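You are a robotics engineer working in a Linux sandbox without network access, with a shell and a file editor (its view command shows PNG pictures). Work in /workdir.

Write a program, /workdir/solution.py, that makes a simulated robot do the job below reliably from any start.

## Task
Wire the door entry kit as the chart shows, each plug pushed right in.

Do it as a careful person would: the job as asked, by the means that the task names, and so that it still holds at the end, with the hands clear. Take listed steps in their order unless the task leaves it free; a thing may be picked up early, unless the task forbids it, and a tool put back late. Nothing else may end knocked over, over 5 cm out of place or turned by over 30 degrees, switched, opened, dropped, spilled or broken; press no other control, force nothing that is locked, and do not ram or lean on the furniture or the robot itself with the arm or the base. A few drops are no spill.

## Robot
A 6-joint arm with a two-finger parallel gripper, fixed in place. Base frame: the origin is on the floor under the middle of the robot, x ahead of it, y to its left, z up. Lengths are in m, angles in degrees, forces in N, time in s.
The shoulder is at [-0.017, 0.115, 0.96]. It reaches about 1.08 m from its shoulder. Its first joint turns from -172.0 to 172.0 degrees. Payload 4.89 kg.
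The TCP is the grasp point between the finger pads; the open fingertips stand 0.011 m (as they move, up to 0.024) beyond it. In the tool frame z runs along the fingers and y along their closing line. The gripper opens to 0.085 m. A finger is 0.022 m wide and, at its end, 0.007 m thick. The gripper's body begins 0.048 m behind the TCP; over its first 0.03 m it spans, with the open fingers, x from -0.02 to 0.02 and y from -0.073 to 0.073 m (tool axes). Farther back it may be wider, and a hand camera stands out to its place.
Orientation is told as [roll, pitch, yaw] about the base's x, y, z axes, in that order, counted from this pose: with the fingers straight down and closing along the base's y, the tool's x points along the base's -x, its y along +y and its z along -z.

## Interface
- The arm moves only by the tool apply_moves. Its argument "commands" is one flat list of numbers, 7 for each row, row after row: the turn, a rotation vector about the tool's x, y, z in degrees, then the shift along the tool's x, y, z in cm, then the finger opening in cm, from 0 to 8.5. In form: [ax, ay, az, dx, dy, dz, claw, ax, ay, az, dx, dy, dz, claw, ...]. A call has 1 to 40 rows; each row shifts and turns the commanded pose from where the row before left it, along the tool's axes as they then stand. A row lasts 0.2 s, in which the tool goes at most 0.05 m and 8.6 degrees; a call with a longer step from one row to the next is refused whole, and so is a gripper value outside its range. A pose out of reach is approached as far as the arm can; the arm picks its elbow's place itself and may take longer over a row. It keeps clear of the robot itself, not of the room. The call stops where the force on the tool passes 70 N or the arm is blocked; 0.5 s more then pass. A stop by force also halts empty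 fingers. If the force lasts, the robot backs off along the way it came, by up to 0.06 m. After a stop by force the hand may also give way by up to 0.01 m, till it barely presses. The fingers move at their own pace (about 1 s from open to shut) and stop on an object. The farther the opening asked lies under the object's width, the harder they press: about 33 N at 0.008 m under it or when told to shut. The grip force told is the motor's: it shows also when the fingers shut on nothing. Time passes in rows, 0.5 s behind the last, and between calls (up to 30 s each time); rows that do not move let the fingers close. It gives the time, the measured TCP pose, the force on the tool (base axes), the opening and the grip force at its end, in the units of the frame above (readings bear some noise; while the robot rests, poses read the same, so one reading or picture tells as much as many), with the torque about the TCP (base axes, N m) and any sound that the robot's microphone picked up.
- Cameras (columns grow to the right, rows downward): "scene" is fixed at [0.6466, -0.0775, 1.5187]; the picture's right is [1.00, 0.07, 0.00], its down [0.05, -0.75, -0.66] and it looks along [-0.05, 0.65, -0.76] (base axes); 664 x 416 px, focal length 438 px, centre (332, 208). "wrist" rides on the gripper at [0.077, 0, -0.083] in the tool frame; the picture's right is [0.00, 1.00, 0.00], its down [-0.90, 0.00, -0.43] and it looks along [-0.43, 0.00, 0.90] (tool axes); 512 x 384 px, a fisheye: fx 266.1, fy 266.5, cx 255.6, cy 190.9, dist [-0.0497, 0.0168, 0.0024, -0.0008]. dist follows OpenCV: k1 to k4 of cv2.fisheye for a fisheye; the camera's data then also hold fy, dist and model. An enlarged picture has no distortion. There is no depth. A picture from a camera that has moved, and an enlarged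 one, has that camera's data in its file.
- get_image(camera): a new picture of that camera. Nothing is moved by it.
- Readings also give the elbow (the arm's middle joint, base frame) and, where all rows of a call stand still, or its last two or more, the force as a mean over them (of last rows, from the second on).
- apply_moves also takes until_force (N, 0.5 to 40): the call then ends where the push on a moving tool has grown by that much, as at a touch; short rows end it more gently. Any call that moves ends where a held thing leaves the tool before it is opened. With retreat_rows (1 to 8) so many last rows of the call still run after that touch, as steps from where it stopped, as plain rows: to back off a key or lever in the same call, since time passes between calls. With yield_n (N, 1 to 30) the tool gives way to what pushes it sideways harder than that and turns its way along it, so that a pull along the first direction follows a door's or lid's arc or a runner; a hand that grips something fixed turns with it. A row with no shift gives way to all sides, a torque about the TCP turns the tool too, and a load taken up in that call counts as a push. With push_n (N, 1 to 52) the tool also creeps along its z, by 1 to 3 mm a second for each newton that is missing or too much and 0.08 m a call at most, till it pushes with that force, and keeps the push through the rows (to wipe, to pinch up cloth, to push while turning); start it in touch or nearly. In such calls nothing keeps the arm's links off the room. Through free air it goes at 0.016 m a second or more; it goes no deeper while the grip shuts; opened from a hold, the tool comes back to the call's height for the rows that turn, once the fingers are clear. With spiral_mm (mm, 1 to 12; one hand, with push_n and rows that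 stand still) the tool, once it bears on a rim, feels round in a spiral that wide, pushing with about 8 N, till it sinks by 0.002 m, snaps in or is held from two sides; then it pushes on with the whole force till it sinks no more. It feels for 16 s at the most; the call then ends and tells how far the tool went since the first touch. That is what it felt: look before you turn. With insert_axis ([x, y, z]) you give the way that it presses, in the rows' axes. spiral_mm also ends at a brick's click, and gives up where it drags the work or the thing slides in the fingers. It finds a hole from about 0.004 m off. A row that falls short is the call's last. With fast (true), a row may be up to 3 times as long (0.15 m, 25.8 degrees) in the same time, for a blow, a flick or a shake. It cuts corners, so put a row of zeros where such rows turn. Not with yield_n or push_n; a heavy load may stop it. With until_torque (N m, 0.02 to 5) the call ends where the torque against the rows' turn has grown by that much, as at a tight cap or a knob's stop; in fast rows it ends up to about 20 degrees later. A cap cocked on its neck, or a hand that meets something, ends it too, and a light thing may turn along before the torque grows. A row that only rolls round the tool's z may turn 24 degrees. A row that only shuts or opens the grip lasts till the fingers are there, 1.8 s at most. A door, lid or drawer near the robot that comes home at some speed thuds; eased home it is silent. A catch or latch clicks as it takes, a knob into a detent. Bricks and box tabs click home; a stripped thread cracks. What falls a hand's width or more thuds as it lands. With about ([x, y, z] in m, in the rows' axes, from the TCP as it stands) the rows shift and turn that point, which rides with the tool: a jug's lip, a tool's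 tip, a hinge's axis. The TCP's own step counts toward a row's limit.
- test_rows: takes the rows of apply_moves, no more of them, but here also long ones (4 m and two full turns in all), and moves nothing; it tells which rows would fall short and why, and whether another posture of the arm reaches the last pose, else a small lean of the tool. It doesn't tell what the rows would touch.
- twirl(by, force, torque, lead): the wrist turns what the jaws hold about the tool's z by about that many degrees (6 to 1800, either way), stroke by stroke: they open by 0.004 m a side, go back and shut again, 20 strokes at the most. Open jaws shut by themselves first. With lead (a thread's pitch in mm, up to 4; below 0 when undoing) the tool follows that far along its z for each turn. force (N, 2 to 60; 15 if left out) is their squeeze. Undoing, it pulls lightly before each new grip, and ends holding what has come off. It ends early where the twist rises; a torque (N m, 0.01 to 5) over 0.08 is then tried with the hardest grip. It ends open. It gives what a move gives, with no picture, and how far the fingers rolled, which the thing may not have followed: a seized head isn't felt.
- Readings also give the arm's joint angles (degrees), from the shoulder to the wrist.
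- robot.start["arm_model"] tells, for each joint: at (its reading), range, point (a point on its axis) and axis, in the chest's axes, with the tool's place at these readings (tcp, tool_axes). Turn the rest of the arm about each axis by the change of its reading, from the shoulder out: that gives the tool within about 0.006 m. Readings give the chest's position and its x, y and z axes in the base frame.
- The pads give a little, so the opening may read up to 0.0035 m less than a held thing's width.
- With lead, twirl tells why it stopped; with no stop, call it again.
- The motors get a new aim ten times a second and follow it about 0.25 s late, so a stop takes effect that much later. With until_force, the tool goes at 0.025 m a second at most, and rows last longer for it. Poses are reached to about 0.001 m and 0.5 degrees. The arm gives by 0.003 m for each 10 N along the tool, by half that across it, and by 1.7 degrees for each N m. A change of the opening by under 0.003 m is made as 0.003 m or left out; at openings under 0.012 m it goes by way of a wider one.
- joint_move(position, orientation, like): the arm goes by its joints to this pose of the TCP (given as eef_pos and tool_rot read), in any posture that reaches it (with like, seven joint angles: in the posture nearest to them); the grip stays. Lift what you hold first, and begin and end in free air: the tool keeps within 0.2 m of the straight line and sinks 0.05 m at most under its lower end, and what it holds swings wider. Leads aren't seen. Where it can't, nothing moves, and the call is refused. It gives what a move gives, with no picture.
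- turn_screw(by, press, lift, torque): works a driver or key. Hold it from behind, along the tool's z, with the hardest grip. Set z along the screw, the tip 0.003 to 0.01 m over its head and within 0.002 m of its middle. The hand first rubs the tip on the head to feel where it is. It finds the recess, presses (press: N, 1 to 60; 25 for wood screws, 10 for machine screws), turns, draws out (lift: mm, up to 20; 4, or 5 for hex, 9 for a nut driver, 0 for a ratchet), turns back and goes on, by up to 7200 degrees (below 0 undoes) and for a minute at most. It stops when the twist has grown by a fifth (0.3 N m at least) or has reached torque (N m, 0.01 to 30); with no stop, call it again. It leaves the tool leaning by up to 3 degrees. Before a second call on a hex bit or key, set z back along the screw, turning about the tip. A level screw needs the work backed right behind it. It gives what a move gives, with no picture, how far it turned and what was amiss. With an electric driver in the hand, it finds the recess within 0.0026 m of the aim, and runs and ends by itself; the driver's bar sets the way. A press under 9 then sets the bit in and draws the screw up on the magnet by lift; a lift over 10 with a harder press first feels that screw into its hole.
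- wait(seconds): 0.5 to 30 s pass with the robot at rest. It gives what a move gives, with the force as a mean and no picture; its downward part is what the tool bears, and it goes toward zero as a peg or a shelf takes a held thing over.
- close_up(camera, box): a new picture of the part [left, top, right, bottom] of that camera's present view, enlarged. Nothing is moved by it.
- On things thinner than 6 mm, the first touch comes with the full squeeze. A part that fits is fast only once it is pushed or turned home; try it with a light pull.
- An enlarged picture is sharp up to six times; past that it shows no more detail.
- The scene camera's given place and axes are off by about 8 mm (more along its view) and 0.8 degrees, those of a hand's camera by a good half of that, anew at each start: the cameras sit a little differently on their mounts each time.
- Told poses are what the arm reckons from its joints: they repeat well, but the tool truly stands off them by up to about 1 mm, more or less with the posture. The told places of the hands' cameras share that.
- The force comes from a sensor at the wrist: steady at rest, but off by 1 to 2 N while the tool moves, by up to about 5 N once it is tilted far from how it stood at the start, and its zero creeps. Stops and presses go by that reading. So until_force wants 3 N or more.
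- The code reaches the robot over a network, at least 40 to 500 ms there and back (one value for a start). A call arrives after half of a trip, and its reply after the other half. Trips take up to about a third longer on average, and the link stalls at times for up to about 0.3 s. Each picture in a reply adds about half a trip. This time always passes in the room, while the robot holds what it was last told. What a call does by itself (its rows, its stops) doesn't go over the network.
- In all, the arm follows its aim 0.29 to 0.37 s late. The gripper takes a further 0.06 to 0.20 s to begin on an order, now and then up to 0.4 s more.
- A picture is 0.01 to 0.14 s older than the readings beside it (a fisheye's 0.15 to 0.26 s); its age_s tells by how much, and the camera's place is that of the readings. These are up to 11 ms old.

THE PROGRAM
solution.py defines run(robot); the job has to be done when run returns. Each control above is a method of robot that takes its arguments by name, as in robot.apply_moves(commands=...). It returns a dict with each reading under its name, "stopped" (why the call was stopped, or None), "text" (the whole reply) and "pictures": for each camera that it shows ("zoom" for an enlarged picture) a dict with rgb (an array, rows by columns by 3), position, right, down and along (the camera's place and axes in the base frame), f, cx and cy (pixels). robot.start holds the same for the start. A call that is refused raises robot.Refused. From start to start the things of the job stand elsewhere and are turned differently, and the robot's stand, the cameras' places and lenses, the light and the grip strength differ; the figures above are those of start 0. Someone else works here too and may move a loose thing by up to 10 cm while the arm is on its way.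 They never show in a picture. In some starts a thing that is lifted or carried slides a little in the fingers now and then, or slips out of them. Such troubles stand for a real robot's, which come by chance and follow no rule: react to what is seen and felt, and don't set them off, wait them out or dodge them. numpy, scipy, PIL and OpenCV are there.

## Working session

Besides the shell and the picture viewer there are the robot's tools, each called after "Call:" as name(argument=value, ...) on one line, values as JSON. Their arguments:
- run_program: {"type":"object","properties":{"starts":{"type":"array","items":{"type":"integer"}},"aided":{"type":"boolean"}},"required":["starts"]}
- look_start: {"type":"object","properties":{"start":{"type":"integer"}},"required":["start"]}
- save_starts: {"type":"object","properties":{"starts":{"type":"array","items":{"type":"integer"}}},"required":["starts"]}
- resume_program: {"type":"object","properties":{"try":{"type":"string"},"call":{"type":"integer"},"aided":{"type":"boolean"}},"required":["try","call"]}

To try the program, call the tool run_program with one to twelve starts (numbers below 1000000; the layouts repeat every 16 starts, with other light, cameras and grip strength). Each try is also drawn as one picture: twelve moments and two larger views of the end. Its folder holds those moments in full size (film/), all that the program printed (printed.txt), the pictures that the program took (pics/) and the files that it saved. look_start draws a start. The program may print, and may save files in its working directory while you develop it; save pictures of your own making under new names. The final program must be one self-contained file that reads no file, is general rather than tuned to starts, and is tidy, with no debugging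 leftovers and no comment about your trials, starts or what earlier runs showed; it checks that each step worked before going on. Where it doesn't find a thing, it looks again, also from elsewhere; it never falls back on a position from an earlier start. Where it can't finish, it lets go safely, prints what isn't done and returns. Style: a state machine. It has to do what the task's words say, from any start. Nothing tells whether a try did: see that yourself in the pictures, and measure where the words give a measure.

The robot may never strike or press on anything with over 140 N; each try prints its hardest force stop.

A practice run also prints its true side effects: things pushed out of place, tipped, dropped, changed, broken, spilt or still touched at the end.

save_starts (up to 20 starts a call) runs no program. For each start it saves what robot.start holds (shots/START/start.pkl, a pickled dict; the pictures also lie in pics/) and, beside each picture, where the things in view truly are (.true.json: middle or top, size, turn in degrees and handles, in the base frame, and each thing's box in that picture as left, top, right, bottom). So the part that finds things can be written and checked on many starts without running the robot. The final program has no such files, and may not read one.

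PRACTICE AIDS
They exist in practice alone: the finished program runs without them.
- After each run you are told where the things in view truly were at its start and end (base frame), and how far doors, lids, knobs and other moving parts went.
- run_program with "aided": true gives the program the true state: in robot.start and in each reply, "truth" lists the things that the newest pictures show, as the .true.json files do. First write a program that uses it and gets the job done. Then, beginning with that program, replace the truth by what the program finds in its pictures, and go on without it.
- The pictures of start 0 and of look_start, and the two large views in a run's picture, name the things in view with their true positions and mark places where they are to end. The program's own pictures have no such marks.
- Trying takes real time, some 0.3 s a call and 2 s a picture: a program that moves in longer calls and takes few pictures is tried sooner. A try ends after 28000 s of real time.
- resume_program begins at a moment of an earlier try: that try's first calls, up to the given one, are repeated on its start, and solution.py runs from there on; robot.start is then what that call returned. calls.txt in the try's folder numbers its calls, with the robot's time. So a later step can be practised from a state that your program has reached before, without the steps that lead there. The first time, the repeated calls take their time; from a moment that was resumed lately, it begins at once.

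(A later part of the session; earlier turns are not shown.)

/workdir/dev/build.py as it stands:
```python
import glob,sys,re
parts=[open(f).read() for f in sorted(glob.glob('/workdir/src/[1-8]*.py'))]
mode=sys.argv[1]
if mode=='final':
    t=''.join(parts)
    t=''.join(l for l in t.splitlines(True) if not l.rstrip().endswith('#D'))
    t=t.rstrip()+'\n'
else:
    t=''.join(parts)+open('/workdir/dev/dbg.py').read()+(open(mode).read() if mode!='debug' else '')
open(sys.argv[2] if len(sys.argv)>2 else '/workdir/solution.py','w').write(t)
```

```bash
cd /workdir && cat src/80_job.py
```

```text
# ---------------------------------------------------------------- the job

HOVER = 0.1
CARRY = 0.075
CLEAR = 0.25
TOUCHDOWN = 0.43
HOIST = 0.55
NOSE_UP = 55
STANDOFF = 0.02
AIMS = (0.0005, 0.0005, 0.0005, 0.003, 0.0005, -0.002)
SNAG_FORCE = 5
HOIST_FORCE = 8
PUSH_FORCE = 48
TRIES_PER_LEAD = 16
FAULTS_ALLOWED = 8


class Job:
    """The state machine: each state does one step, checks it and returns the next state."""

    def __init__(self, robot):
        self.robot = robot
        self.arm = Arm(robot)
        self.first_pose = self.arm.pose
        self.guess, self.looks = None, 0
        self.mount, self.white = np.zeros(6), None
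        self.seated, self.pushed_again = set(), set()
        self.views, self.loose, self.above = [], {}, {}
        self.tries = dict.fromkeys(COLOURS, 0)
        self.searches = dict.fromkeys(COLOURS, 0)
        self.tugs = dict.fromkeys(COLOURS, 0)
        self.misses = dict.fromkeys(SOCKET_X, 0)
        self.troubles, self.phantoms, self.route = [], [], []
        self.colour = self.target = self.plug = self.hold = self.seat = None
        self.candidates = self.spot = self.around = self.way = self.cord = None
        self.lean = self.snags = self.faults = 0
        self.idle, self.snapped, self.pushed_hard = np.zeros(3), False, False

    # ---- looking

    def shot(self):
        picture = self.robot.get_image(camera="wrist")["pictures"]["wrist"]
        return picture, self.arm.frame @ self.arm.pose, self.arm.width

    def labelled(self, picture, opening):
        view = View(picture, self.arm.frame, self.mount, self.arm.pose, opening)
        view.labels = label_leads(view, self.white)
        note(self, view)  #D
        return view

    def close_up(self, point, half_size):
        """An enlarged wrist picture of what lies within half_size of a point."""
        first = self.robot.start["pictures"]["wrist"]
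        view = View(first, mount=self.mount)
        view.camera = self.arm.pose @ self.first_pose.inverse() @ view.camera
        half = min(170.0, half_size * first["f"] / np.linalg.norm(point - view.camera.p))
        middle = np.clip(view.project(point), half, np.array(view.rgb.shape[1::-1]) - half)
        box = [int(edge) for edge in (*(middle - half), *(middle + half))]
        picture = self.robot.close_up(camera="wrist", box=box)["pictures"]["zoom"]
        return self.labelled(picture, self.arm.width + 0.003 * (self.hold is not None))

    def see_hold(self):
        """How far from its supposed place the held plug shows (None if it doesn't show), and the picture."""
        view = self.close_up((self.arm.pose @ self.hold).outer([0.006, 0, 0]), 0.038)
        slide = body_offset(view, COLOURS.index(self.colour), view.hand @ self.hold)
        log("  hold", show(view.hand @ self.hold), None if slide is None else (body_offset.last * 1000).round(1), true(self, view.hand @ self.hold))  #D
        return slide, view

    def look_around(self, plug):
        """Three close pictures of a plug, from its two sides and from behind."""
        yaw = heading(plug.R[:, 0])
        facing = 90 + np.clip(wrap(yaw - 90), -60, 60)
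        left = direction(facing + 90) * (1 if (self.arm.aim.p - plug.p) @ direction(facing + 90) > 0 else -1)
        views = []
        for ahead, aside in ((0.035, 0.055), (0.035, -0.055), (-0.005, 0.0)):
            place = plug.p + ahead * direction(facing) + aside * left
            self.arm.move(self.reachable([*place[:2], HOVER + 0.005], facing), opening=0.023, rest=3)
            views.append(self.close_up(plug.p - 0.012 * direction(yaw), 0.085))
        return views

    def gap(self, colour, name):
        """How far the plug stands out of a socket, seen from above; inf if none is in it."""
        self.arm.move(self.reachable([SOCKET_X[name], -0.005, HOVER], 90), opening=0.03, rest=3)
        view = self.close_up(seat(name).outer([-0.006, 0, 0]), 0.04)
        fits = [fit_plug([view], COLOURS.index(colour), seat(name).shifted([0, -out, 0]),
                         [0.006, 0.001, 0.0001, 3, 0.3, 15]) for out in (0.0, 0.005)]
        plug, match = max(fits, key=lambda fit: round(fit[1], 1))
        log("  gap", name, show(plug), round(match, 2), true(self, plug))  #D
        return seat(name).p[1] - plug.p[1] if match > 0.45 else np.inf

    # ---- moving

    def reachable(self, position, yaw, lean=0.0):
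        """The hand at a place, leaning no more than the arm's reach asks for."""
        for swing in (0.0, 0.5, 1.0):
            for more in np.arange(lean, max(lean, 35) + 1, 3.0):
                pose = Pose(position, hand_axes(yaw + swing * wrap(self.arm.bearing(position) - yaw), more))
                if self.arm.reaches(pose):
                    return pose
        return pose

    def high_over(self, place):
        """The hand's pose from which a whole lead hangs clear of the table."""
        return self.reachable([*place[:2], HOIST], self.arm.bearing(place), NOSE_UP)

    def sighting(self, target, yaw, lean, distance, slant):
        """The hand's pose that has its camera see target under slant degrees from the fingers' line."""
        sight = np.array([-np.sin(np.radians(slant)), 0, np.cos(np.radians(slant))])
        for more in np.arange(lean, 46, 2.5):
            axes = hand_axes(yaw, more)
            pose = Pose(np.asarray(target) - axes @ (CAMERA_AT + distance * sight), axes)
            if self.arm.reaches(pose):
                break
        return pose

    def rise(self, height=HOVER):
        aim = self.arm.aim
        if aim.p[2] < height - 0.002:
            self.arm.move(aim.at_height(height), step=0.02, rest=0)

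    # ---- bookkeeping

    def open_sockets(self, colour):
        return [name for name in CHART[colour] if name not in self.seated]

    def tethers(self):
        return [socket(name) for name in CHART[self.colour] if name in self.seated]

    def holding(self):
        return self.arm.width > 2 * BODY_HALF[1] - 0.0025

    def is_seated(self, plug):
        return any(inside_plug(seat(name).inner(plug.p), 0.004) for name in self.seated)

    def in_loop(self, plug):
        return any(depth_in_loop(colour, plug) > -0.01 for colour in COLOURS if not self.open_sockets(colour))

    def count_near(self, notes, colour, plug):
        return sum(noted == colour and np.linalg.norm(place - plug.p) < 0.015 for noted, place in notes)

    def take_stock(self, views, colour):
        """Notes a lead's loose plugs, and forgets any socket that turns out to be empty."""
        for name in set(CHART[colour]) & self.seated:
            body = seat(name).outer(PLUG_ON[:36] * [1, 0.5, 0.5])
            labels = np.array([view.sample(view.labels, body, smooth=False, outside=UNSEEN)
                               for view in views if abs(view.camera.p[0] - SOCKET_X[name]) < 0.2])
            if (labels == NOTHING).sum() > 10 + 3 * (labels == COLOURS.index(colour)).sum():
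                log("  EMPTY", name)  #D
                self.seated.remove(name)
        self.loose.pop(colour, None)
        wanted = len(self.open_sockets(colour))
        if wanted and self.tries[colour] < TRIES_PER_LEAD:
            plugs = [plug for plug in find_plugs(views, colour, 0.25)
                     if not self.is_seated(plug) and not self.count_near(self.phantoms, colour, plug)]
            log("  ", colour, *map(show, plugs))  #D
            self.loose[colour] = plugs[:wanted]

    # ---- states

    def locate(self):
        """Finds the kit roughly: in the start's pictures, else in new ones from other places."""
        if self.looks > 6:
            return self.finish
        pictures = self.robot.start["pictures"].values()
        if self.looks:
            swing = Pose(np.zeros(3), turn("z", (0, 20, -25, 45, -50, 10, -10)[self.looks]))
            self.arm.move(self.arm.aim.at_height(self.first_pose.p[2]))
            place = swing.outer(self.first_pose.p) + 0.06 * UP
            self.arm.move(self.reachable(place, heading(place), 10), rest=3)
            pictures = [self.robot.get_image(camera=name)["pictures"][name] for name in ("scene", "wrist")]
        self.looks += 1
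        self.guess = find_kit([View(picture) for picture in pictures])
        return self.locate if self.guess is None else self.confirm

    def confirm(self):
        """Makes sure of the kit's place from above before the hand goes near."""
        for _ in range(2):
            views = []
            for x in (-0.02, 0.22):
                place = [*self.guess.outer([x, -0.1, 0])[:2], self.first_pose.p[2]]
                self.arm.move(self.reachable(place, heading(self.guess.R[:, 1]), 12), rest=3)
                views.append(View(self.shot()[0]))
            before, self.guess = self.guess, find_kit(views)
            if self.guess is None:
                break
            if np.linalg.norm(self.guess.p - before.p) < 0.05:
                return self.measure
        return self.locate

    def measure(self):
        """Looks at the sockets from several sides to fix the kit's place and the camera's mount."""
        arm = self.arm
        base, arm.frame = arm.frame, self.guess
        shots = []
        for x, *look in ((0.22, 90, 25, 0.2, 25), (0.2, 140, 20, 0.2, 28), (0.05, 40, 30, 0.2, 28),
                         (0, 90, -5, 0.2, 42), (0, 90, 38, 0.18, 12), (-0.05, 140, 30, 0.2, 28),
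                         (-0.2, 40, 20, 0.2, 28), (-0.22, 90, 25, 0.2, 25)):
            arm.move(self.sighting([x, 0, SOCKET_Z], *look), rest=3)
            if arm.reply["stopped"]:
                break
            shots.append(self.shot())
        fit = None if arm.reply["stopped"] else calibrate(shots, arm.frame)
        if fit is None:
            arm.frame = base
            return self.locate
        arm.frame, self.mount = fit
        self.white = white_point([View(picture, arm.frame, self.mount, arm.frame.inverse() @ hand, opening)
                                  for picture, hand, opening in shots])
        return self.survey

    def survey(self):
        """Looks over the whole strip in front of the kit and lists the loose plugs."""
        self.rise()
        self.views = []
        stations = np.array([-0.33, -0.165, 0.0, 0.165, 0.33])
        for x in stations if self.arm.aim.p[0] < 0 else stations[::-1]:
            self.arm.move(self.reachable([x, -0.14, 0.175], 90, -8), opening=0.085, rest=2)
            self.views.append(self.labelled(self.shot()[0], self.arm.width))
        for colour in COLOURS:
            self.take_stock(self.views, colour)
        self.above = {colour: trace_cord(self.views, colour, plugs)[1]
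                      for colour, plugs in self.loose.items() if len(plugs) == 2}
        return self.choose

    def search(self):
        """Looks for a missing plug from nearer by, and each time from another distance to the kit."""
        y = (-0.1, -0.2, -0.05, -0.28)[self.searches[self.colour] % 4]
        self.searches[self.colour] += 1
        self.phantoms = [note for note in self.phantoms if note[0] != self.colour]
        views = []
        for x in np.linspace(-0.45, 0.45, 13) * (1 if self.arm.aim.p[0] < 0 else -1):
            self.arm.move(self.reachable([x, y + 0.03, 0.135], 90), opening=0.085, rest=2)
            views.append(self.close_up(np.array([x, y, 0.0]), 0.14))
        self.take_stock(views, self.colour)
        if self.loose.get(self.colour) == []:
            end = cord_end(self.views, self.colour, at_edge=self.searches[self.colour] % 2)
            if end is not None and np.isfinite(self.plan_tug(end)):
                return self.tug
        return self.choose

    def choose(self):
        """Picks the next lead, a begun one first, and the socket that its next plug goes to."""
        if not self.loose:
            return self.verify
        begun = [colour for colour in self.loose if len(self.open_sockets(colour)) == 1]
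        found = {colour: plugs for colour, plugs in self.loose.items() if plugs}
        self.colour = begun[0] if begun else best_order(found or self.loose, self.above)[0]
        self.tries[self.colour] += 1
        self.candidates = sorted(self.loose[self.colour], key=lambda plug: plug.p[1])
        sockets = self.open_sockets(self.colour)
        self.target, self.spot = (sockets[0], None) if begun else layout(self.views, self.colour)
        for plug, name in itertools.product(self.loose[self.colour], sockets):
            if in_socket(plug, name):
                self.candidates, self.target, self.spot = [plug], name, None
        log("CHOOSE", self.colour, self.target, self.spot)  #D
        return self.inspect if self.candidates else self.search

    def lean_for(self, plug):
        """The least lean of the hand with which it reaches both a plug and the target socket."""
        frame = Pose(plug.p * [1, 1, 0], turn("z", heading(plug.R[:, 0])))
        for lean in np.arange(np.clip(np.degrees(np.arcsin(plug.R[2, 0])), 0, 30), 31, 2.0):
            pinch = pinch_pose(frame, (0.0, 0.0), plug.p[2] - BODY_HALF[2], lean)
            pushing = seat(self.target).shifted([0, 0.012, 0]) @ squared_up(pinch.inverse() @ plug, 0).inverse()
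            poses = (pinch, pinch.at_height(HOVER), pushing, pushing.at_height(HOVER))
            if camera_clear(pinch) and all(map(self.arm.reaches, poses)):
                return lean
        return None

    def plan_tug(self, plug):
        """Picks a place on the cord by which to draw a plug out, and gives the trouble of that."""
        views = sorted(self.views, key=lambda view: abs(view.camera.p[0] - plug.p[0]))[:3]
        cost, self.cord = Surroundings(views, self.colour, plug, self.seated, 0.19).cord_grip(self.tethers())
        log("  tugcost", round(cost, 1))  #D
        return cost + 6 + 10 * self.tugs[self.colour]

    def inspect(self):
        """Looks closely at the lead's plugs, and plans the easiest way for the fingers to one of them."""
        least, seen = np.inf, []
        for rough in self.candidates:
            views = self.look_around(rough)
            plugs = [plug for plug in find_plugs(views, self.colour, 0.42)
                     if np.linalg.norm(plug.p - rough.p) < 0.04 and not self.is_seated(plug)]
            log("  inspect", *map(show, plugs), true(self, rough))  #D
            if not plugs:
                self.phantoms.append((self.colour, rough.p))
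            for plug in plugs[:1]:
                seen.append(plug)
                facing = plug if self.lean_for(plug) is not None else plug.turned("z", 180)
                lean = self.lean_for(facing)
                if lean is None:
                    continue
                around = Surroundings(views, self.colour, facing, self.seated, 0.09)
                cost, *way = around.best_way(lean)
                log("  way", round(cost, 1), (np.hstack(way) * 1000).round(1), "lean", round(lean, 1))  #D
                cost += 6 * self.count_near(self.troubles, self.colour, plug) + 4 * (facing is not plug)
                cost += 3 * (self.spot is not None and self.in_loop(plug))
< truncated lines 297-312 >
....0), floor)]
        path = [pinch_pose(frame, *place, self.lean) for place in places]
        clear = max(level, self.around.top[self.around.swept(landing, landing, -1, 0.022)].max()) + 0.006
        arm.move(path[0].at_height(HOVER), opening=opening, rest=0)
        if not (arm.settle(pinch_pose(frame, landing, clear, self.lean), 0.001, step=0.02)
                and arm.move(*path, step=0.005, rest=2, until_force=7)):
            return self.back_off
        view = self.close_up(self.plug.p, 0.036)
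        fits = [fit_plug([view], COLOURS.index(self.colour), self.plug.turned("x", roll),
                         [0.006, 0.003, 0.0002, 4, 1, 12]) for roll in (0, 30, -30)]
        plug, match = fits[np.argmax([fit[1] - 0.1 * (fit is not fits[0]) for fit in fits])]
        log("  between", show(plug), round(match, 2))  #D
        if match < 0.4:
            return self.back_off
        moved = frame.inner(plug.p)[0]
        if abs(moved) > 0.002 and not in_socket(plug, self.target):
            arm.move(arm.aim.shifted(moved * frame.R[:, 0]), step=0.005, until_force=7)
        arm.move(opening=0.0, rest=2)
        hold = arm.pose.inverse() @ plug
        widest = 0.0205 if abs(roll_in_hand(hold)) > 12 else 0.0152
        log("  grip", arm.width, arm.reply["gripper_force"], round(roll_in_hand(hold)))  #D
        if not self.holding() or arm.width > widest:
            return self.back_off
        self.hold = squared_up(hold, arm.width)
        self.snags = 0
        if in_socket(plug, self.target):
            self.seat = (arm.pose @ self.hold).shifted([0, seat(self.target).p[1] - plug.p[1], 0])
            self.idle = arm.force
            return self.push
        return self.lift

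    def tug(self):
        """Pinches the cord of a plug that the fingers can't get at, and draws the plug out by it."""
        arm, cord = self.arm, self.cord
        self.tugs[self.colour] += 1
        facing = cord if cord.R[1, 0] > -0.5 else cord.turned("z", 180)
        for lean in np.arange(0.0, 31, 3.0):
            pinch = pinch_pose(facing, (0.0, 0.0), 0.0006, lean)
            if arm.reaches(pinch):
                break
        arm.settle(pinch.at_height(HOVER), 0.001, opening=0.016)
        arm.move(pinch, step=0.005, until_force=6)
        if arm.pose.p[2] > pinch.p[2] + 0.004:
            return self.back_off
        arm.move(opening=0.0, rest=2)
        log("  TUG", show(cord), arm.width)  #D
        if 0.001 < arm.width < 0.006:
            swing = 0.0 if facing is cord else 60 * np.sign(cord.R[0, 0])
            out = Pose(pinch.p + 0.04 * UP - 0.08 * cord.R[:, 0], turn("z", swing) @ pinch.R)
            out.p[1] = np.clip(out.p[1], TABLE_EDGE + 0.01, -0.12)
            arm.move(pinch.shifted(0.03 * UP), out, step=0.01, until_force=SNAG_FORCE)
            arm.move(arm.aim.at_height(pinch.p[2] + 0.008), step=0.005, until_force=SNAG_FORCE)
        return self.back_off

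    def lift(self):
        """Backs the plug out from under any cord, and lifts it over the other leads."""
        arm = self.arm
        out = arm.aim.shifted(0.002 * UP - self.around.way_out(*self.way[:2]) * self.around.frame.R[:, 0])
        self.route = [out.shifted((CARRY - self.plug.p[2]) * UP)]
        if not (arm.move(out, *self.route, step=0.01, until_force=SNAG_FORCE) and self.holding()):
            return self.lower
        if self.hold.R[0, 0] > 0:
            return self.put_down
        return self.carry if self.spot is None else self.hoist

    def hoist(self):
        """Tips the plug nose up, so that other cords slide off its tail, and lifts the lead until it hangs free."""
        arm = self.arm
        yaw = 90 + np.clip(wrap(heading(self.plug.R[:, 0]) - 90), -60, 60)
        place = [arm.aim.p[0], -0.045 if self.in_loop(self.plug) else arm.aim.p[1], HOVER + 0.01]
        tipped = next(filter(arm.reaches, (Pose(place, hand_axes(yaw, lean)) for lean in (NOSE_UP, 40))), arm.aim)
        x, y, _ = np.mean([plug.p for plug in self.candidates], axis=0)
        top = self.high_over([x, np.clip(y - 0.02, -0.16, -0.1)])
        for goal in filter(arm.reaches, (tipped, tipped.at_height(CLEAR), top)):
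            if not arm.move(goal, step=0.02, rest=0, until_force=HOIST_FORCE):
                self.robot.get_image(camera="scene"), self.shot()  #D
                arm.move(*self.route[::-1], step=0.01)
                return self.put_down if goal is top else self.lower
            self.route.append(goal)
        self.robot.get_image(camera="scene")  #D
        return self.lay_out if self.holding() else self.put_down

    def lay_out(self):
        """Sets the hanging plug on a bare place, and lays the cord from there toward the socket."""
        arm = self.arm
        yaw = heading(gate(self.target) - self.spot)
        over = self.reachable(self.spot + 0.045 * direction(yaw) + TOUCHDOWN * UP, yaw, self.lean)
        end = self.reachable(gate(self.target) + (HOVER + 0.02) * UP, yaw, self.lean)
        free = arm.move(self.high_over(over.p), over, step=0.015, rest=4) and arm.move(end, step=0.015)
        return self.carry if free and self.holding() else self.put_down

    def carry(self):
        """Carries the plug to just before its socket; after a snag, once more by a higher way."""
        arm = self.arm
        here, goal = arm.aim @ self.hold, seat(self.target)
        height = CARRY + 0.08 * self.snags
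        lane = np.clip(here.p[1], -0.15, -0.1)
        start = arm.aim.shifted([0.2 * (goal.p[0] - here.p[0]), min(0.0, lane - here.p[1]), height - here.p[2]])
        path = [Pose([goal.p[0], y, z], goal.R) @ self.hold.inverse()
                for y, z in ((lane, height), (-0.055, CARRY), (goal.p[1] - STANDOFF, goal.p[2]))]
        origin = arm.aim
        free = arm.move(start, *path, step=0.02, until_force=SNAG_FORCE)
        if not self.holding():
            return self.put_down
        if free:
            return self.align
        back = origin.at_height(max(HOVER, arm.aim.p[2])).p - arm.aim.p
        back[:2] *= min(1.0, 0.05 / (np.hypot(*back[:2]) + 1e-9))
        arm.move(arm.aim.shifted(back), step=0.01, until_force=SNAG_FORCE)
        self.snags += 1
        return self.carry if self.snags < 2 else self.put_down

    def before_seat(self, short, aside=0.0):
        """The hand's pose that has the held plug that far from its seat."""
        return self.seat.shifted([aside, -short, 0]) @ self.hold.inverse()

    def align(self):
        """Looks at plug and socket together, to line the pin up with the hole."""
        arm = self.arm
        self.seat, self.hold = seat(self.target), squared_up(self.hold, arm.width)
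        arm.settle(self.before_seat(STANDOFF), 0.002, step=0.005)
        slide, view = self.see_hold()
        if slide is None or abs(slide[0]) > 0.009 or not self.holding():
            return self.put_down
        self.hold = self.hold @ Pose(slide, np.eye(3))
        slid = abs(slide[0]) > 0.0025
        if slid:
            print(f"The {self.colour} plug has slid in the fingers.")
        for place in spot_sockets(view, [self.target], (0.003, 0.003)).values():
            ray = view.ray(*place)
            self.seat = self.seat.shifted(view.camera.p - ray * view.camera.p[1] / ray[1] - socket(self.target))
        log("  socket", ((self.seat.p - seat(self.target).p) * 1000).round(1))  #D
        return self.feel if slid or self.misses[self.target] % 2 else self.enter

    def feel(self):
        """Touches the face beside the hole: that tells how far the plug has slid along the camera's sight."""
        arm = self.arm
        arm.move(self.before_seat(STANDOFF, 0.008), step=0.005, rest=2)
        arm.move(self.before_seat(0.0, 0.008), step=0.001, rest=0, until_force=4)
        ahead = (self.before_seat(PIN_LENGTH).p - arm.pose.p)[1]
        arm.move(self.before_seat(STANDOFF, 0.008), step=0.005)
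        sight = self.hold.p - CAMERA_AT
        self.hold = self.hold.shifted(ahead * sight / (sight @ self.hold.R[:, 0]))
        log("  FEEL", round(ahead * 1000, 1), show(self.hold))  #D
        return self.enter if abs(ahead) < 0.009 and self.hold.p[2] < FINGER_TIP else self.put_down

    def enter(self):
        """Feeds the pin into the hole."""
        arm = self.arm
        self.seat = self.seat.shifted(AIMS[self.misses[self.target] % len(AIMS)] * UP)
        if not arm.reaches(self.before_seat(-0.007), 0.003) or self.before_seat(0.0).R[1, 2] < -0.3:
            return self.put_down
        arm.settle(self.before_seat(PIN_LENGTH + 0.0025), step=0.005)
        self.idle = arm.force
        return self.push if self.press(-0.003)[0] < 0.0076 else self.withdraw

    def withdraw(self):
        """Backs away after a miss, to aim anew; after a second one, to take a new grip."""
        self.arm.move(self.before_seat(STANDOFF), step=0.005, rest=2)
        self.misses[self.target] += 1
        log("  MISS")  #D
        print(f"The {self.colour} plug missed {self.target}.")
        return self.align if self.misses[self.target] % 2 else self.put_down

    def press(self, depth):
        """Aims the plug at a depth past its seat. Gives how far short of the seat it stays, and the force."""
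        home = self.before_seat(0.0)
        self.arm.move(Pose(home.p + [0, depth, 0], self.arm.aim.R), step=0.002, rest=2)
        log("  press", round(depth, 4), ((self.arm.pose.p - home.p) * 1000).round(1), (self.arm.force - self.idle).round(1), self.arm.reply.get("heard"))  #D
        return (home.p - self.arm.pose.p)[1], (self.idle - self.arm.force)[1]

    def push(self):
        """Pushes harder and harder until the plug snaps home, then eases off."""
        arm = self.arm
        snapped = "snap" in str(arm.reply.get("heard"))
        for depth in np.arange(0.001, 0.02, 0.003):
            short, force = self.press(depth)
            snapped |= "snap" in str(arm.reply.get("heard"))
            if snapped or force > PUSH_FORCE or short < -0.003 or arm.reply["stopped"]:
                break
        self.press(0.0008 - short)
        if not snapped:
            log("  NOSNAP")  #D
            slide = self.see_hold()[0]
            if slide is None or short - slide[0] > 0.007:
                return self.withdraw
        self.snapped, self.pushed_hard = snapped, force > PUSH_FORCE or short < -0.003
        return self.release

    def release(self):
        """Lets the plug go. It counts as in if it snapped, or sits flush after a hard push."""
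        self.hold = None
        self.arm.move(opening=self.arm.width + 0.007, rest=2)
        self.rise()
        if self.snapped or self.pushed_hard and self.gap(self.colour, self.target) < 0.003:
            self.seated.add(self.target)
            self.phantoms = []
            log("  SEATED", self.colour, self.target)  #D
        return self.survey

    def put_down(self):
        """Takes the plug over a bare place of the table, its tail toward the lead's other socket."""
        arm = self.arm
        if arm.width < 0.001:
            return self.lower
        here = arm.aim @ self.hold
        spot = free_spot(self.views, self.colour, here.p, self.tethers())
        log("  PUTDOWN", spot.round(3))  #D
        side = np.copysign(1, spot[0] - next(SOCKET_X[name] for name in CHART[self.colour] if name != self.target))
        yaw = 90 + 100 * side if self.hold.R[0, 0] > 0 else 90 - 45 * side
        away = arm.aim.shifted([0, min(0.0, -0.05 - here.p[1]), 0])
        arm.move(away, away.at_height(max(HOVER, away.p[2])), self.reachable(spot + HOVER * UP, yaw, self.lean),
                 step=0.02, until_force=SNAG_FORCE)
        return self.lower

    def lower(self):
        """Lowers whatever the fingers still hold until it rests."""
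        arm = self.arm
        if arm.width < 0.001: log("  LOST")  #D
        print(f"The {self.colour} plug " + ("is set down again." if arm.width > 0.001 else "has slipped out."))
        for _ in range(3):
            if arm.width > 0.001:
                arm.move(arm.aim.at_height(FINGER_TIP + 0.004), step=0.005, until_force=SNAG_FORCE)
            if arm.pose.p[2] < UNIT_TOP + FINGER_TIP + 0.01:
                break
        return self.back_off

    def back_off(self):
        """Opens the fingers where they are, and rises gently until no cord can hang on them."""
        arm = self.arm
        self.hold = None
        arm.move(opening=max(0.021, min(arm.width + 0.004, 0.085)), rest=2)
        idle = arm.force
        for swing in (0, 70, -70, 180):
            top = self.reachable(arm.aim.at_height(CLEAR).p, heading(arm.aim.R[:, 1]) - 90, self.lean)
            if arm.move(arm.aim.at_height(max(HOVER, arm.aim.p[2])), top, step=0.01, until_force=SNAG_FORCE):
                break
            log("  HOOKED")  #D
            print("A cord hangs on the fingers.")
            self.robot.get_image(camera="scene"), self.shot()  #D
            slack = arm.aim.shifted(0.04 * direction(heading(arm.force - idle) + swing))
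            arm.move(slack.at_height(max(HOVER - 0.01, slack.p[2] - 0.03)), step=0.01, until_force=2 * SNAG_FORCE)
        return self.survey

    def verify(self):
        """Looks closely at every plug once more; one that isn't flush is done again."""
        owner = {name: colour for colour in COLOURS for name in CHART[colour]}
        names = sorted(self.seated - self.pushed_again, key=SOCKET_X.get, reverse=bool(self.arm.aim.p[0] > 0))
        doubtful = {name for name in names if self.gap(owner[name], name) > 0.003}
        log("  DOUBTFUL", doubtful)  #D
        self.seated -= doubtful
        self.pushed_again |= doubtful
        return self.survey if doubtful else self.finish

    def recover(self):
        """After a step that could not be carried out: lets go near the table and looks anew, a few times at most."""
        self.faults += 1
        if self.faults > FAULTS_ALLOWED + 1:
            return self.report
        if self.hold is not None:
            return self.lower
        if self.faults > FAULTS_ALLOWED:
            return self.finish
        return self.locate if self.white is None else self.back_off

    def finish(self):
        """Takes the hand clear."""
        if self.white is not None:
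            self.rise()
            self.arm.move(self.reachable([self.arm.aim.p[0] / 2, -0.2, CLEAR], 90), opening=0.085)
        return self.report

    def report(self):
        """Prints what isn't done, and ends the job."""
        missing = [f"{colour} lead to {name}" for colour in COLOURS for name in self.open_sockets(colour)]
        print("Not done: " + ", ".join(missing) if missing else "All six leads are wired.")
        return None


def run(robot):
    robot = Spy(robot)  #D
    job = Job(robot)
    state = job.locate
    state = resumed(job, state)  #D
    while state is not None:
        checkpoint(job, state)  #D
        try:
            state = state()
        except (robot.Refused, ValueError) as fault:
            print(f"Step '{state.__name__}' failed: {fault}")
            state = job.recover
```

```bash
cd /workdir && ls runs/021_start123458 && cat runs/021_start123458/printed.txt && wc -l runs/021_start123458/calls.txt && head -20 runs/021_start123458/calls.txt && ls runs/021_start123458/pics | wc -l; cat src/20_arm.py; cat src/10_head.py
```

```text
calls.txt
film
film.png
pics
printed.txt
solution.py
The green plug missed port 4.
The green plug missed port 4.
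The green plug is set down again.
The green plug has slid in the fingers.
The green plug missed port 4.
The green plug is set down again.
All six leads are wired.
590 runs/021_start123458/calls.txt
1 3.7 s apply_moves
2 4.1 s get_image
3 7.0 s apply_moves
4 7.4 s get_image
5 10.4 s apply_moves
6 10.7 s get_image
7 13.8 s apply_moves
8 14.2 s get_image
9 18.7 s apply_moves
10 19.0 s get_image
11 22.9 s apply_moves
12 23.3 s get_image
13 26.2 s apply_moves
14 26.5 s get_image
15 29.7 s apply_moves
16 30.0 s get_image
17 34.6 s apply_moves
18 34.9 s get_image
19 38.0 s apply_moves
20 38.4 s get_image
354
# ---------------------------------------------------------------- the arm

class Arm:
    """Moves the tool through poses given in a frame of the caller's choice."""

    def __init__(self, robot):
        self.robot = robot
        self.frame = Pose(np.zeros(3), np.eye(3))
        self.reply = robot.start
        self.base_aim = self.pose
        self.opening = min(0.085, robot.start["gripper_width"])
        model = robot.start["arm_model"]
        chest = Pose(robot.start["chest position"], np.transpose(robot.start["chest axes"]))
        joints = chest.outer(model["point"])
        axes = np.array(model["axis"]) @ chest.R.T
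        self.root = joints[0]
        self.span = np.linalg.norm(np.cross(np.diff(joints[2:5], axis=0), axes[1]), axis=1).sum()
        self.side_offset = axes[1] @ (joints[5] - joints[0])
        self.wrist_link, self.hand_link = np.abs(axes[5:7] @ (chest.outer(model["tcp"]) - joints[5]))

    @property
    def pose(self):
        told = Pose(self.reply["eef_pos"], turn("xyz", self.reply["tool_rot"]) @ FINGERS_DOWN)
        return self.frame.inverse() @ told

    @property
    def aim(self):
        return self.frame.inverse() @ self.base_aim

    @property
    def force(self):
        return np.array(self.reply.get("mean force", self.reply["ft_force"])) @ self.frame.R

    @property
    def width(self):
        return self.reply["gripper_width"]

    def bearing(self, point):
        """The yaw under which the arm's first joint sees a point."""
        return heading(np.asarray(point)[:2] - self.frame.inner(self.root)[:2])

    def reaches(self, pose, spare=0.012):
        """Whether the elbow stays bent and the last joint within its range at this pose."""
        tool = self.frame @ pose
        wrist = tool.p - tool.R[:, 2] * self.hand_link - self.root
        radius = max(np.hypot(*wrist[:2]), 0.2)
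        normal = direction(heading(wrist) - np.degrees(np.arcsin(self.side_offset / radius)) + 90)
        link = np.cross(tool.R[:, 2], normal)
        link /= np.linalg.norm(link)
        rest = wrist - link * self.wrist_link - normal * self.side_offset
        roll = np.degrees(np.arccos(np.clip(-tool.R[:, 0] @ link, -1, 1)))
        return np.linalg.norm(rest) < self.span - spare and roll < 168

    def _between(self, start, end, step):
        """Poses from start to end; the yaw goes the way round that the last joint allows."""
        yaws, tilts = [], []
        for pose in (start, end):
            ahead = self.bearing(pose.p) - 9
            yaws.append(ahead + wrap(heading(pose.R[:, 1]) - 90 - ahead))
            tilts.append(turn("z", -yaws[-1]) @ pose.R)
        tilt = Rotation.from_matrix(tilts[0].T @ tilts[1]).as_rotvec()
        angle = abs(yaws[1] - yaws[0]) + np.degrees(np.linalg.norm(tilt))
        count = int(max(1, np.ceil(np.linalg.norm(end.p - start.p) / step), np.ceil(angle / 8.3)))
        return [Pose(start.p + s * (end.p - start.p),
                     turn("z", yaws[0] + s * (yaws[1] - yaws[0])) @ tilts[0]
                     @ Rotation.from_rotvec(s * tilt).as_matrix())
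                for s in np.arange(1, count + 1) / count]

    def move(self, *waypoints, opening=None, step=0.045, rest=1, **options):
        """Goes through the waypoints and rests for some rows. False if the move was stopped."""
        if opening is not None:
            self.opening = opening
        path = [self.aim]
        for waypoint in waypoints:
            path += self._between(path[-1], waypoint, step)
        path += [path[-1]] * rest
        for first in range(0, len(path) - 1, 40):
            part = path[first:first + 41]
            rows = []
            for before, after in zip(part, part[1:]):
                change = before.inverse() @ after
                rows += [*Rotation.from_matrix(change.R).as_rotvec(degrees=True),
                         *(change.p * 100), self.opening * 100]
            self.reply = self.robot.apply_moves(commands=[round(float(x), 5) for x in rows], **options)
            if "thud" in str(self.reply.get("heard")):
                print("Heard something fall.")
            give = 0.008 + 0.0004 * np.linalg.norm(self.force)
            if self.reply["stopped"] or np.linalg.norm(self.pose.p - part[-1].p) > give:
                if step != 0.001: log("STOP", str(self.reply["stopped"])[11:60], "of", len(part) - 1, ((self.pose.p - part[-1].p) * 1000).round(1), self.force.round(1))  #D
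                self.base_aim = self.frame @ self.pose
                return False
            self.base_aim = self.frame @ part[-1]
        return True

    def settle(self, pose, tolerance=0.0005, **options):
        """Goes to a pose in free air, and corrects until the tool reads as being there."""
        self.move(pose, rest=3, **options)
        for _ in range(4):
            self.base_aim = self.frame @ self.pose
            if np.abs(self.pose.p - pose.p).max() < tolerance:
                return True
            self.move(pose, rest=2)
        return np.linalg.norm(self.pose.p - pose.p) < 0.002


"""Wires the door entry kit: each coloured lead from its unit to its controller port."""
import itertools

import cv2
import numpy as np
from scipy import ndimage
from scipy.optimize import least_squares, minimize
from scipy.sparse import coo_matrix
from scipy.sparse.csgraph import dijkstra
from scipy.spatial import cKDTree
from scipy.spatial.transform import Rotation

# The kit's wiring chart: lead colour -> the two sockets that it joins.
CHART = {
    "red": ("POWER", "port 1"),
    "blue": ("READER", "port 3"),
    "green": ("KEYPAD", "port 4"),
    "yellow": ("EXIT", "port 2"),
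    "orange": ("STRIKE", "port 5"),
    "white": ("SOUNDER", "port 6"),
}
COLOURS = list(CHART)

# The kit's own frame: origin on the table under the middle of the controller's front face,
# x along the row to the right, y into the sockets, z up. Lengths in m.
SOCKET_X = {
    "POWER": -0.300, "READER": -0.226, "KEYPAD": -0.156,
    "port 1": -0.090, "port 2": -0.054, "port 3": -0.018,
    "port 4": 0.018, "port 5": 0.054, "port 6": 0.090,
    "EXIT": 0.158, "STRIKE": 0.228, "SOUNDER": 0.300,
}
SOCKET_Z = 0.0338
TABLE_EDGE = -0.276
BOARD_TOP = 0.013
UNIT_TOP = 0.0513

# A plug's own frame: origin in the middle of its square body, x toward the pin.
BODY_HALF = np.array([0.0155, 0.007, 0.007])
BODY_ROUNDING = 0.0025
PLUG_END = 0.026
PIN_LENGTH = 0.0105
PIN_RADIUS = 0.0028
CORD_RADIUS = 0.0022
CORD_LENGTH = 0.34

# The hand, in the tool's frame.
CAMERA_AT = np.array([0.077, 0.0, -0.083])
FINGER_TIP = 0.024
FINGER_HALF_WIDTH = 0.011
FINGER_THICKNESS = 0.007

UP = np.array([0.0, 0.0, 1.0])
FINGERS_DOWN = np.diag([-1.0, 1.0, -1.0])


# ---------------------------------------------------------------- geometry

def turn(axes, degrees):
    return Rotation.from_euler(axes, degrees, degrees=True).as_matrix()


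def wrap(degrees):
    return (degrees + 180.0) % 360.0 - 180.0


def heading(vector):
    return np.degrees(np.arctan2(vector[1], vector[0]))


def direction(yaw):
    return np.array([np.cos(np.radians(yaw)), np.sin(np.radians(yaw)), 0.0])


def hand_axes(yaw, lean):
    """Tool axes facing yaw, camera at the back, with the fingertips swung ahead by lean."""
    return turn("ZY", [yaw, -lean]) @ FINGERS_DOWN


def lattice(*ranges):
    return np.stack(np.meshgrid(*ranges, indexing="ij"), axis=-1)


def box_corners(x, y, z):
    return lattice(x, y, z).reshape(-1, 3)


class Pose:
    """A rigid frame: origin p and axes R (as columns)."""

    def __init__(self, p, R):
        self.p, self.R = np.array(p, float), np.array(R, float)

    def __matmul__(self, other):
        return Pose(self.p + self.R @ other.p, self.R @ other.R)

    def inverse(self):
        return Pose(-self.R.T @ self.p, self.R.T)

    def outer(self, points):
        return np.asarray(points) @ self.R.T + self.p

    def inner(self, points):
        return (np.asarray(points) - self.p) @ self.R

    def shifted(self, by):
        return Pose(self.p + by, self.R)

    def turned(self, axis, degrees):
        return Pose(self.p, self.R @ turn(axis, degrees))

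    def at_height(self, z):
        return Pose([self.p[0], self.p[1], z], self.R)
```

```bash
cd /workdir && sed -n 290,316p src/80_job.py; cat dev/ends.py; grep -n "press\|gap\|SEATED" runs/019_start42/log.txt | head -80
```

```text
                if lean is None:
                    continue
                around = Surroundings(views, self.colour, facing, self.seated, 0.09)
                cost, *way = around.best_way(lean)
                log("  way", round(cost, 1), (np.hstack(way) * 1000).round(1), "lean", round(lean, 1))  #D
                cost += 6 * self.count_near(self.troubles, self.colour, plug) + 4 * (facing is not plug)
                cost += 3 * (self.spot is not None and self.in_loop(plug))
                if cost < least:
                    least, self.plug, self.around, self.way, self.lean = cost, plug, around, way, lean
            if least < 2:
                break
        if seen and least > 12 and self.plan_tug(seen[0]) < least:
            return self.tug
        return self.grasp if np.isfinite(least) else self.survey

    def grasp(self):
        """Brings the fingers round the plug, makes sure that it is still there, and grips it."""
        arm, frame = self.arm, self.around.frame
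        self.troubles.append((self.colour, self.plug.p))
        landing, grip, opening, floor = self.way
        level = self.plug.p[2] + BODY_HALF[2] + 0.002
        places = [(landing, level)] * 2 + [((landing[0], 0.0), level)] * 4 if landing[1] else []
        places += [((landing[0], 0.0), floor), ((grip, 0.0), floor)]
        path = [pinch_pose(frame, *place, self.lean) for place in places]
        clear = max(level, self.around.top[self.around.swept(landing, landing, -1, 0.022)].max()) + 0.006
        arm.move(path[0].at_height(HOVER), opening=opening, rest=0)
        if not (arm.settle(pinch_pose(frame, landing, clear, self.lean), 0.001, step=0.02)
import sys,glob,re
from dev.u import *
rows=[]
for d in sorted(glob.glob('runs/'+sys.argv[1])):
    L=sorted(glob.glob(d+'/pics/*_zoom.png'),key=lambda f:int(f.split('/')[-1].split('_')[0]))[-12:]
    L.sort(key=lambda f:-(load(f)['position']@[1,-1,0]))
    ims=[np.array(Image.open(f).convert('RGB').crop((126,130,386,512)).resize((130,191),Image.LANCZOS)) for f in L]
    r=np.hstack(ims); cv2.putText(r,d.split('start')[1],(2,20),0,0.7,(255,255,255),2); rows.append(r)
h=(len(rows)+1)//2
Image.fromarray(np.vstack(rows[:h])).save('/tmp/e1.png'); Image.fromarray(np.vstack(rows[h:])).save('/tmp/e2.png')
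31:  press -0.003 [-0.3 -4.6 -0.9] [ 1.4 -7.1 -0.9] None
33:  press 0.001 [-0.3 -2.5 -1.1] [  1.4 -13.6   0.5] None
34:  press 0.004 [-0.3  0.7 -1. ] [  1.8 -11.9   0.1] snap
35:  press 0.0015 [-0.3  0.6 -1.1] [ 1.5 -4.1 -1.5] None
37:  SEATED orange port 5
59:  press -0.003 [-0.2 -5.  -1.1] [-0.5 -6.2 -1. ] None
61:  press 0.001 [-0.1 -3.2 -0.6] [ -0.8 -10.5   0.6] None
62:  press 0.004 [ 0.   0.9 -0.6] [-0.2 -9.6 -1.1] snap
63:  press 0.0017 [ 0.1  0.7 -0.7] [ 0.4 -0.2 -2.8] None
65:  SEATED orange STRIKE
89:  press -0.003 [ 0.2 -5.3 -0.2] [-0.  -9.4  0.7] None
91:  press 0.001 [ 0.1 -2.5 -0.1] [ -0.1 -16.    2.5] None
92:  press 0.004 [-0.  -0.1 -0.3] [ -0.5 -15.3   3. ] snap
93:  press 0.0007 [-0.  -0.3 -0.4] [-0.4 -5.8  0.6] None
95:  SEATED white port 6
116:  press -0.003 [-0.2 -6.  -0.8] [  0.6 -10.9   0.8] None
118:  press 0.001 [-0.  -4.1 -0.6] [  0.  -19.6   1.5] None
119:  press 0.004 [-0.3 -0.4 -0.8] [ -0.1 -16.5   1.1] snap
120:  press 0.0004 [-0.3 -0.6 -1. ] [ 2.1 -2.7 -1.1] None
122:  SEATED white SOUNDER
145:  press -0.003 [ 0.2 -4.6 -1.4] [ 0.4 -5.9 -0.2] None
147:  press 0.001 [ 0.1 -2.5 -1.3] [  0.3 -11.8   0.6] None
148:  press 0.004 [ 0.   0.4 -1.4] [  1.1 -11.8   1. ] snap
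149:  press 0.0012 [ 0.1  0.3 -1.5] [ 0.4 -3.9 -0.7] None
151:  SEATED red port 1
171:  press -0.003 [-0.2 -5.9  0.3] [-0.2 -9.4  0.6] None
173:  press 0.001 [-0.2 -4.3  0.5] [  2.  -17.2   2.5] None
174:  press 0.004 [ 0.2 -0.7  0.4] [  2.2 -16.9   1.4] snap
175:  press 0.0001 [ 0.3 -0.9  0.1] [-0.6 -3.9  0.7] None
177:  SEATED red POWER
199:  press -0.003 [ 0.  -4.7 -0. ] [ 0.1 -6.2  0.7] None
201:  press 0.001 [-0.1 -1.6 -0.2] [  1.2 -10.5   1. ] None
202:  press 0.004 [-0.   0.6 -0.2] [  1.2 -12.   -0. ] snap
203:  press 0.0014 [ 0.1  0.4 -0.3] [-1.7 -2.7 -1.8] None
205:  SEATED blue READER
224:  press -0.003 [ 0.1 -4.9 -0.1] [-0.5 -7.3  1.4] None
226:  press 0.001 [-0.  -1.6 -0.2] [  0.8 -11.5   1.3] None
227:  press 0.004 [-0.2  0.5 -0.2] [  0.6 -12.    2. ] snap
228:  press 0.0013 [-0.1  0.4 -0.4] [ 0.1 -5.4  0.4] None
230:  SEATED blue port 3
275:  press -0.003 [-0.  -6.   0.4] [  1.8 -10.4   2. ] None
277:  press 0.001 [-0.  -4.2  0.5] [  3.6 -17.8   4.2] None
278:  press 0.004 [ 0.1 -0.1  0.2] [  3.2 -15.6   3.8] snap
279:  press 0.0007 [ 0.2 -0.2  0. ] [ 0.8 -6.2  1.1] None
281:  SEATED green KEYPAD
299:  press -0.003 [ 0.  -4.4 -1.1] [ 0.8 -6.1 -1.2] None
301:  press 0.001 [ 0.2 -1.4 -1.4] [ 1.  -8.8 -1.1] None
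302:  press 0.004 [ 0.2  1.1 -1.3] [  0.5 -11.1  -0. ] snap
303:  press 0.0019 [ 0.2  1.  -1.4] [ 0.1 -5.2 -1.1] None
305:  SEATED green port 4
325:  press -0.003 [ 0.1 -4.2 -0.3] [ 0.2 -3.7 -1.2] None
327:  press 0.001 [ 0.3 -1.8 -0.5] [ 0.  -9.3 -0.1] None
328:  press 0.004 [ 0.3  1.5 -0.5] [ 0.  -7.6 -0.1] snap
329:  press 0.0023 [ 0.4  1.4 -0.6] [-0.  -4.  -0.7] None
331:  SEATED yellow EXIT
348:  press -0.003 [-0.  -5.7 -0.9] [-0.2 -6.5 -0.8] None
350:  press 0.001 [ 0.1 -3.5 -0.6] [  0.9 -14.1   1.2] None
351:  press 0.004 [-0.  -2.1 -0.8] [  1.  -21.    1.3] None
352:  press 0.007 [-0.   1.7 -0.7] [  1.3 -15.9   0.4] snap
353:  press 0.0025 [-0.1  1.5 -0.9] [ 1.3 -3.2 -2. ] None
355:  SEATED yellow port 2
359:  gap SOUNDER [299.7 -15.8 33.8 | 89.8 0.0 0.8] 1.0 
360:  gap STRIKE [228.1 -14.8 33.8 | 90.0 -0.0 -0.5] 0.99 
361:  gap EXIT [157.9 -16.1 33.8 | 89.9 -0.0 -0.7] 1.0 
362:  gap port 6 [90.4 -16.3 33.8 | 91.3 -0.0 -0.2] 1.0 
363:  gap port 5 [53.7 -15.2 33.8 | 89.6 -0.0 -0.8] 0.88 
364:  gap port 4 [18.1 -15.2 33.8 | 90.5 -0.0 0.3] 0.99 
365:  gap port 3 [-18.4 -15.4 33.8 | 89.4 0.0 0.6] 1.0 
366:  gap port 2 [-54.2 -14.8 33.8 | 89.7 -0.0 -1.2] 0.97 
367:  gap port 1 [-90.6 -16.3 33.8 | 88.8 -0.0 -0.1] 1.0 
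368:  gap KEYPAD [-156.5 -14.7 33.8 | 89.4 -0.0 0.0] 1.0 
369:  gap READER [-226.2 -14.4 33.8 | 91.0 -0.0 -0.6] 0.99 
370:  gap POWER [-300.0 -15.5 33.8 | 90.7 0.0 -0.5] 1.0 
```

```bash
cd /workdir && python3 dev/build.py debug && cat dev/pm.py && cat dev/u.py | head -40 && ls runs/021_start123458/pics | tr '\n' ' ' | head -c 6000
```

```text
import sys
from dev.u import *
ims=[];W=int(sys.argv[1]);n=int(sys.argv[2])
for a in sys.argv[3:]:
    d,ids=a.split(':')
    for i in ids.split(','):
        f=pic('runs/'+d,int(i)); im=Image.open(f).convert('RGB')
        if 'scene' in f: im=im.crop((130,30,540,340))
        ims.append(np.array(im.resize((W,int(W*im.height/im.width)),Image.LANCZOS)))
mont(ims,n)
import json,glob,numpy as np,cv2
from PIL import Image
def load(f):
    d=json.load(open(f[:-4]+'.json'))
    d={k:(np.array(v) if isinstance(v,list) else v) for k,v in d.items()}
    d['rgb']=np.array(Image.open(f).convert('RGB'))
    return d
def ray(p,u,v):
    d=p['right']*(u-p['cx'])/p['f']+p['down']*(v-p['cy'])/p['f']+p['along']
    return d/np.linalg.norm(d)
def onz(p,u,v,z):
    d=ray(p,u,v); return p['position']+d*(z-p['position'][2])/d[2]
def mont(ims,n=3,out='/tmp/m.png',s=1):
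    ims=[Image.open(i).convert('RGB') if isinstance(i,str) else Image.fromarray(i) for i in ims]
    ims=[i.resize((int(i.width*s),int(i.height*s)),Image.LANCZOS) if s!=1 else i for i in ims]
    w=max(i.width for i in ims);h=max(i.height for i in ims)
    im=Image.new('RGB',(w*min(n,len(ims)),h*((len(ims)+n-1)//n)))
    for k,i in enumerate(ims): im.paste(i,((k%n)*w,(k//n)*h))
    im.save(out)
from scipy.spatial.transform import Rotation as Rot
def corrected(p,c):
    M=np.array([p['right'],p['down'],p['along']]).T
    q=dict(p); q['position']=p['position']+M@c[:3]
    M=M@Rot.from_rotvec(c[3:6]).as_matrix()
    q['right'],q['down'],q['along']=M.T
    if len(c)>6:
        q['f']=p['f']*(1+c[6])
        if 'fy' in p: q['fy']=p['fy']*(1+c[6])
    return q
def proj(p,X):
    d=(np.asarray(X)-p['position'])@np.array([p['right'],p['down'],p['along']]).T
    if 'dist' in p:
        r=np.hypot(d[...,0],d[...,1])+1e-12; th=np.arctan2(r,d[...,2]); k=p['dist']
        s=th*(1+k[0]*th**2+k[1]*th**4+k[2]*th**6+k[3]*th**8)/r
        return np.stack([p['cx']+p['f']*s*d[...,0],p['cy']+p['fy']*s*d[...,1]],-1)
    return np.stack([p['cx']+p['f']*d[...,0]/d[...,2],p['cy']+p['f']*d[...,1]/d[...,2]],-1)
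def warp(p,o,a,b,na,nb):
    A,B=np.meshgrid(np.arange(-na,na+1),np.arange(-nb,nb+1))
    uv=proj(p,o+A[...,None]*a+B[...,None]*b).astype(np.float32)
    return cv2.remap(p['rgb'],uv[...,0],uv[...,1],cv2.INTER_CUBIC)
000_scene.json 000_scene.png 000_wrist.json 000_wrist.png 002_wrist.json 002_wrist.png 005_wrist.json 005_wrist.png 007_wrist.json 007_wrist.png 010_wrist.json 010_wrist.png 012_wrist.json 012_wrist.png 015_wrist.json 015_wrist.png 018_wrist.json 018_wrist.png 020_wrist.json 020_wrist.png 023_wrist.json 023_wrist.png 025_wrist.json 025_wrist.png 028_wrist.json 028_wrist.png 030_wrist.json 030_wrist.png 033_wrist.json 033_wrist.png 035_wrist.json 035_wrist.png 038_wrist.json 038_wrist.png 041_zoom.json 041_zoom.png 043_zoom.json 043_zoom.png 046_zoom.json 046_zoom.png 052_zoom.json 052_zoom.png 068_zoom.json 068_zoom.png 083_wrist.json 083_wrist.png 085_wrist.json 085_wrist.png 087_wrist.json 087_wrist.png 090_wrist.json 090_wrist.png 092_wrist.json 092_wrist.png 095_zoom.json 095_zoom.png 097_zoom.json 097_zoom.png 099_zoom.json 099_zoom.png 104_zoom.json 104_zoom.png 111_zoom.json 111_zoom.png 121_wrist.json 121_wrist.png 123_wrist.json 123_wrist.png 125_wrist.json 125_wrist.png 128_wrist.json 128_wrist.png 130_wrist.json 130_wrist.png 132_zoom.json 132_zoom.png 135_zoom.json 135_zoom.png 137_zoom.json 137_zoom.png 142_zoom.json 142_zoom.png 156_zoom.json 156_zoom.png 166_wrist.json 166_wrist.png 168_wrist.json 168_wrist.png 170_wrist.json 170_wrist.png 172_wrist.json 172_wrist.png 174_wrist.json 174_wrist.png 177_zoom.json 177_zoom.png 179_zoom.json 179_zoom.png 181_zoom.json 181_zoom.png 185_zoom.json 185_zoom.png 191_zoom.json 191_zoom.png 202_wrist.json 202_wrist.png 204_wrist.json 204_wrist.png 206_wrist.json 206_wrist.png 208_wrist.json 208_wrist.png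 211_wrist.json 211_wrist.png 213_zoom.json 213_zoom.png 215_zoom.json 215_zoom.png 217_zoom.json 217_zoom.png 221_zoom.json 221_zoom.png 235_zoom.json 235_zoom.png 245_wrist.json 245_wrist.png 247_wrist.json 247_wrist.png 250_wrist.json 250_wrist.png 252_wrist.json 252_wrist.png 254_wrist.json 254_wrist.png 256_zoom.json 256_zoom.png 258_zoom.json 258_zoom.png 260_zoom.json 260_zoom.png 266_zoom.json 266_zoom.png 271_zoom.json 271_zoom.png 281_wrist.json 281_wrist.png 283_wrist.json 283_wrist.png 285_wrist.json 285_wrist.png 287_wrist.json 287_wrist.png 289_wrist.json 289_wrist.png 291_zoom.json 291_zoom.png 294_zoom.json 294_zoom.png 296_zoom.json 296_zoom.png 301_zoom.json 301_zoom.png 312_zoom.json 312_zoom.png 321_wrist.json 321_wrist.png 323_wrist.json 323_wrist.png 325_wrist.json 325_wrist.png 327_wrist.json 327_wrist.png 329_wrist.json 329_wrist.png 331_zoom.json 331_zoom.png 333_zoom.json 333_zoom.png 335_zoom.json 335_zoom.png 339_zoom.json 339_zoom.png 345_zoom.json 345_zoom.png 356_wrist.json 356_wrist.png 358_wrist.json 358_wrist.png 360_wrist.json 360_wrist.png 362_wrist.json 362_wrist.png 364_wrist.json 364_wrist.png 366_zoom.json 366_zoom.png 368_zoom.json 368_zoom.png 370_zoom.json 370_zoom.png 375_zoom.json 375_zoom.png 387_zoom.json 387_zoom.png 392_zoom.json 392_zoom.png 407_wrist.json 407_wrist.png 409_wrist.json 409_wrist.png 411_wrist.json 411_wrist.png 413_wrist.json 413_wrist.png 415_wrist.json 415_wrist.png 417_zoom.json 417_zoom.png 419_zoom.json 419_zoom.png 421_zoom.json 421_zoom.png 423_zoom.json 423_zoom.png 425_zoom.json 425_zoom.png 427_zoom.json 427_zoom.png 431_zoom.json 431_zoom.png 443_zoom.json 443_zoom.png 456_zoom.json 456_zoom.png 463_wrist.json 463_wrist.png 465_wrist.json 465_wrist.png 467_wrist.json 467_wrist.png 469_wrist.json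 469_wrist.png 471_wrist.json 471_wrist.png 473_zoom.json 473_zoom.png 475_zoom.json 475_zoom.png 477_zoom.json 477_zoom.png 479_zoom.json 479_zoom.png 481_zoom.json 481_zoom.png 483_zoom.json 483_zoom.png 488_zoom.json 488_zoom.png 499_zoom.json 499_zoom.png 509_wrist.json 509_wrist.png 511_wrist.json 511_wrist.png 513_wrist.json 513_wrist.png 515_wrist.json 515_wrist.png 517_wrist.json 517_wrist.png 519_zoom.json 519_zoom.png 521_zoom.json 521_zoom.png 523_zoom.json 523_zoom.png 527_zoom.json 527_zoom.png 532_zoom.json 532_zoom.png 544_wrist.json 544_wrist.png 546_wrist.json 546_wrist.png 548_wrist.json 548_wrist.png 550_wrist.json 550_wrist.png 552_wrist.json 552_wrist.png 554_zoom.json 554_zoom.png 556_zoom.json 556_zoom.png 558_zoom.json 558_zoom.png 563_zoom.json 563_zoom.png 574_zoom.json 574_zoom.png 582_wrist.json 582_wrist.png 584_wrist.json 584_wrist.png 586_wrist.json 586_wrist.png 588_wrist.json 588_wrist.png 590_wrist.json 590_wrist.png 593_zoom.json 593_zoom.png 595_zoom.json 595_zoom.png 597_zoom.json 597_zoom.png 601_zoom.json 601_zoom.png 606_zoom.json 606_zoom.png 616_wrist.json 616_wrist.png 618_wrist.json 618_wrist.png 620_wrist.json 620_wrist.png 622_wrist.json 622_wrist.png 624_wrist.json 624_wrist.png 626_zoom.json 626_zoom.png 629_zoom.json 629_zoom.png 631_zoom.json 631_zoom.png 633_zoom.json 633_zoom.png 635_zoom.json 635_zoom.png 637_zoom.json 637_zoom.png 639_zoom.json 639_zoom.png 641_zoom.json 641_zoom.png 643_zoom.json 643_zoom.png 645_zoom.json 645_zoom.png 647_zoom.json 647_zoom.png 649_zoom.json 649_zoom.png 
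```

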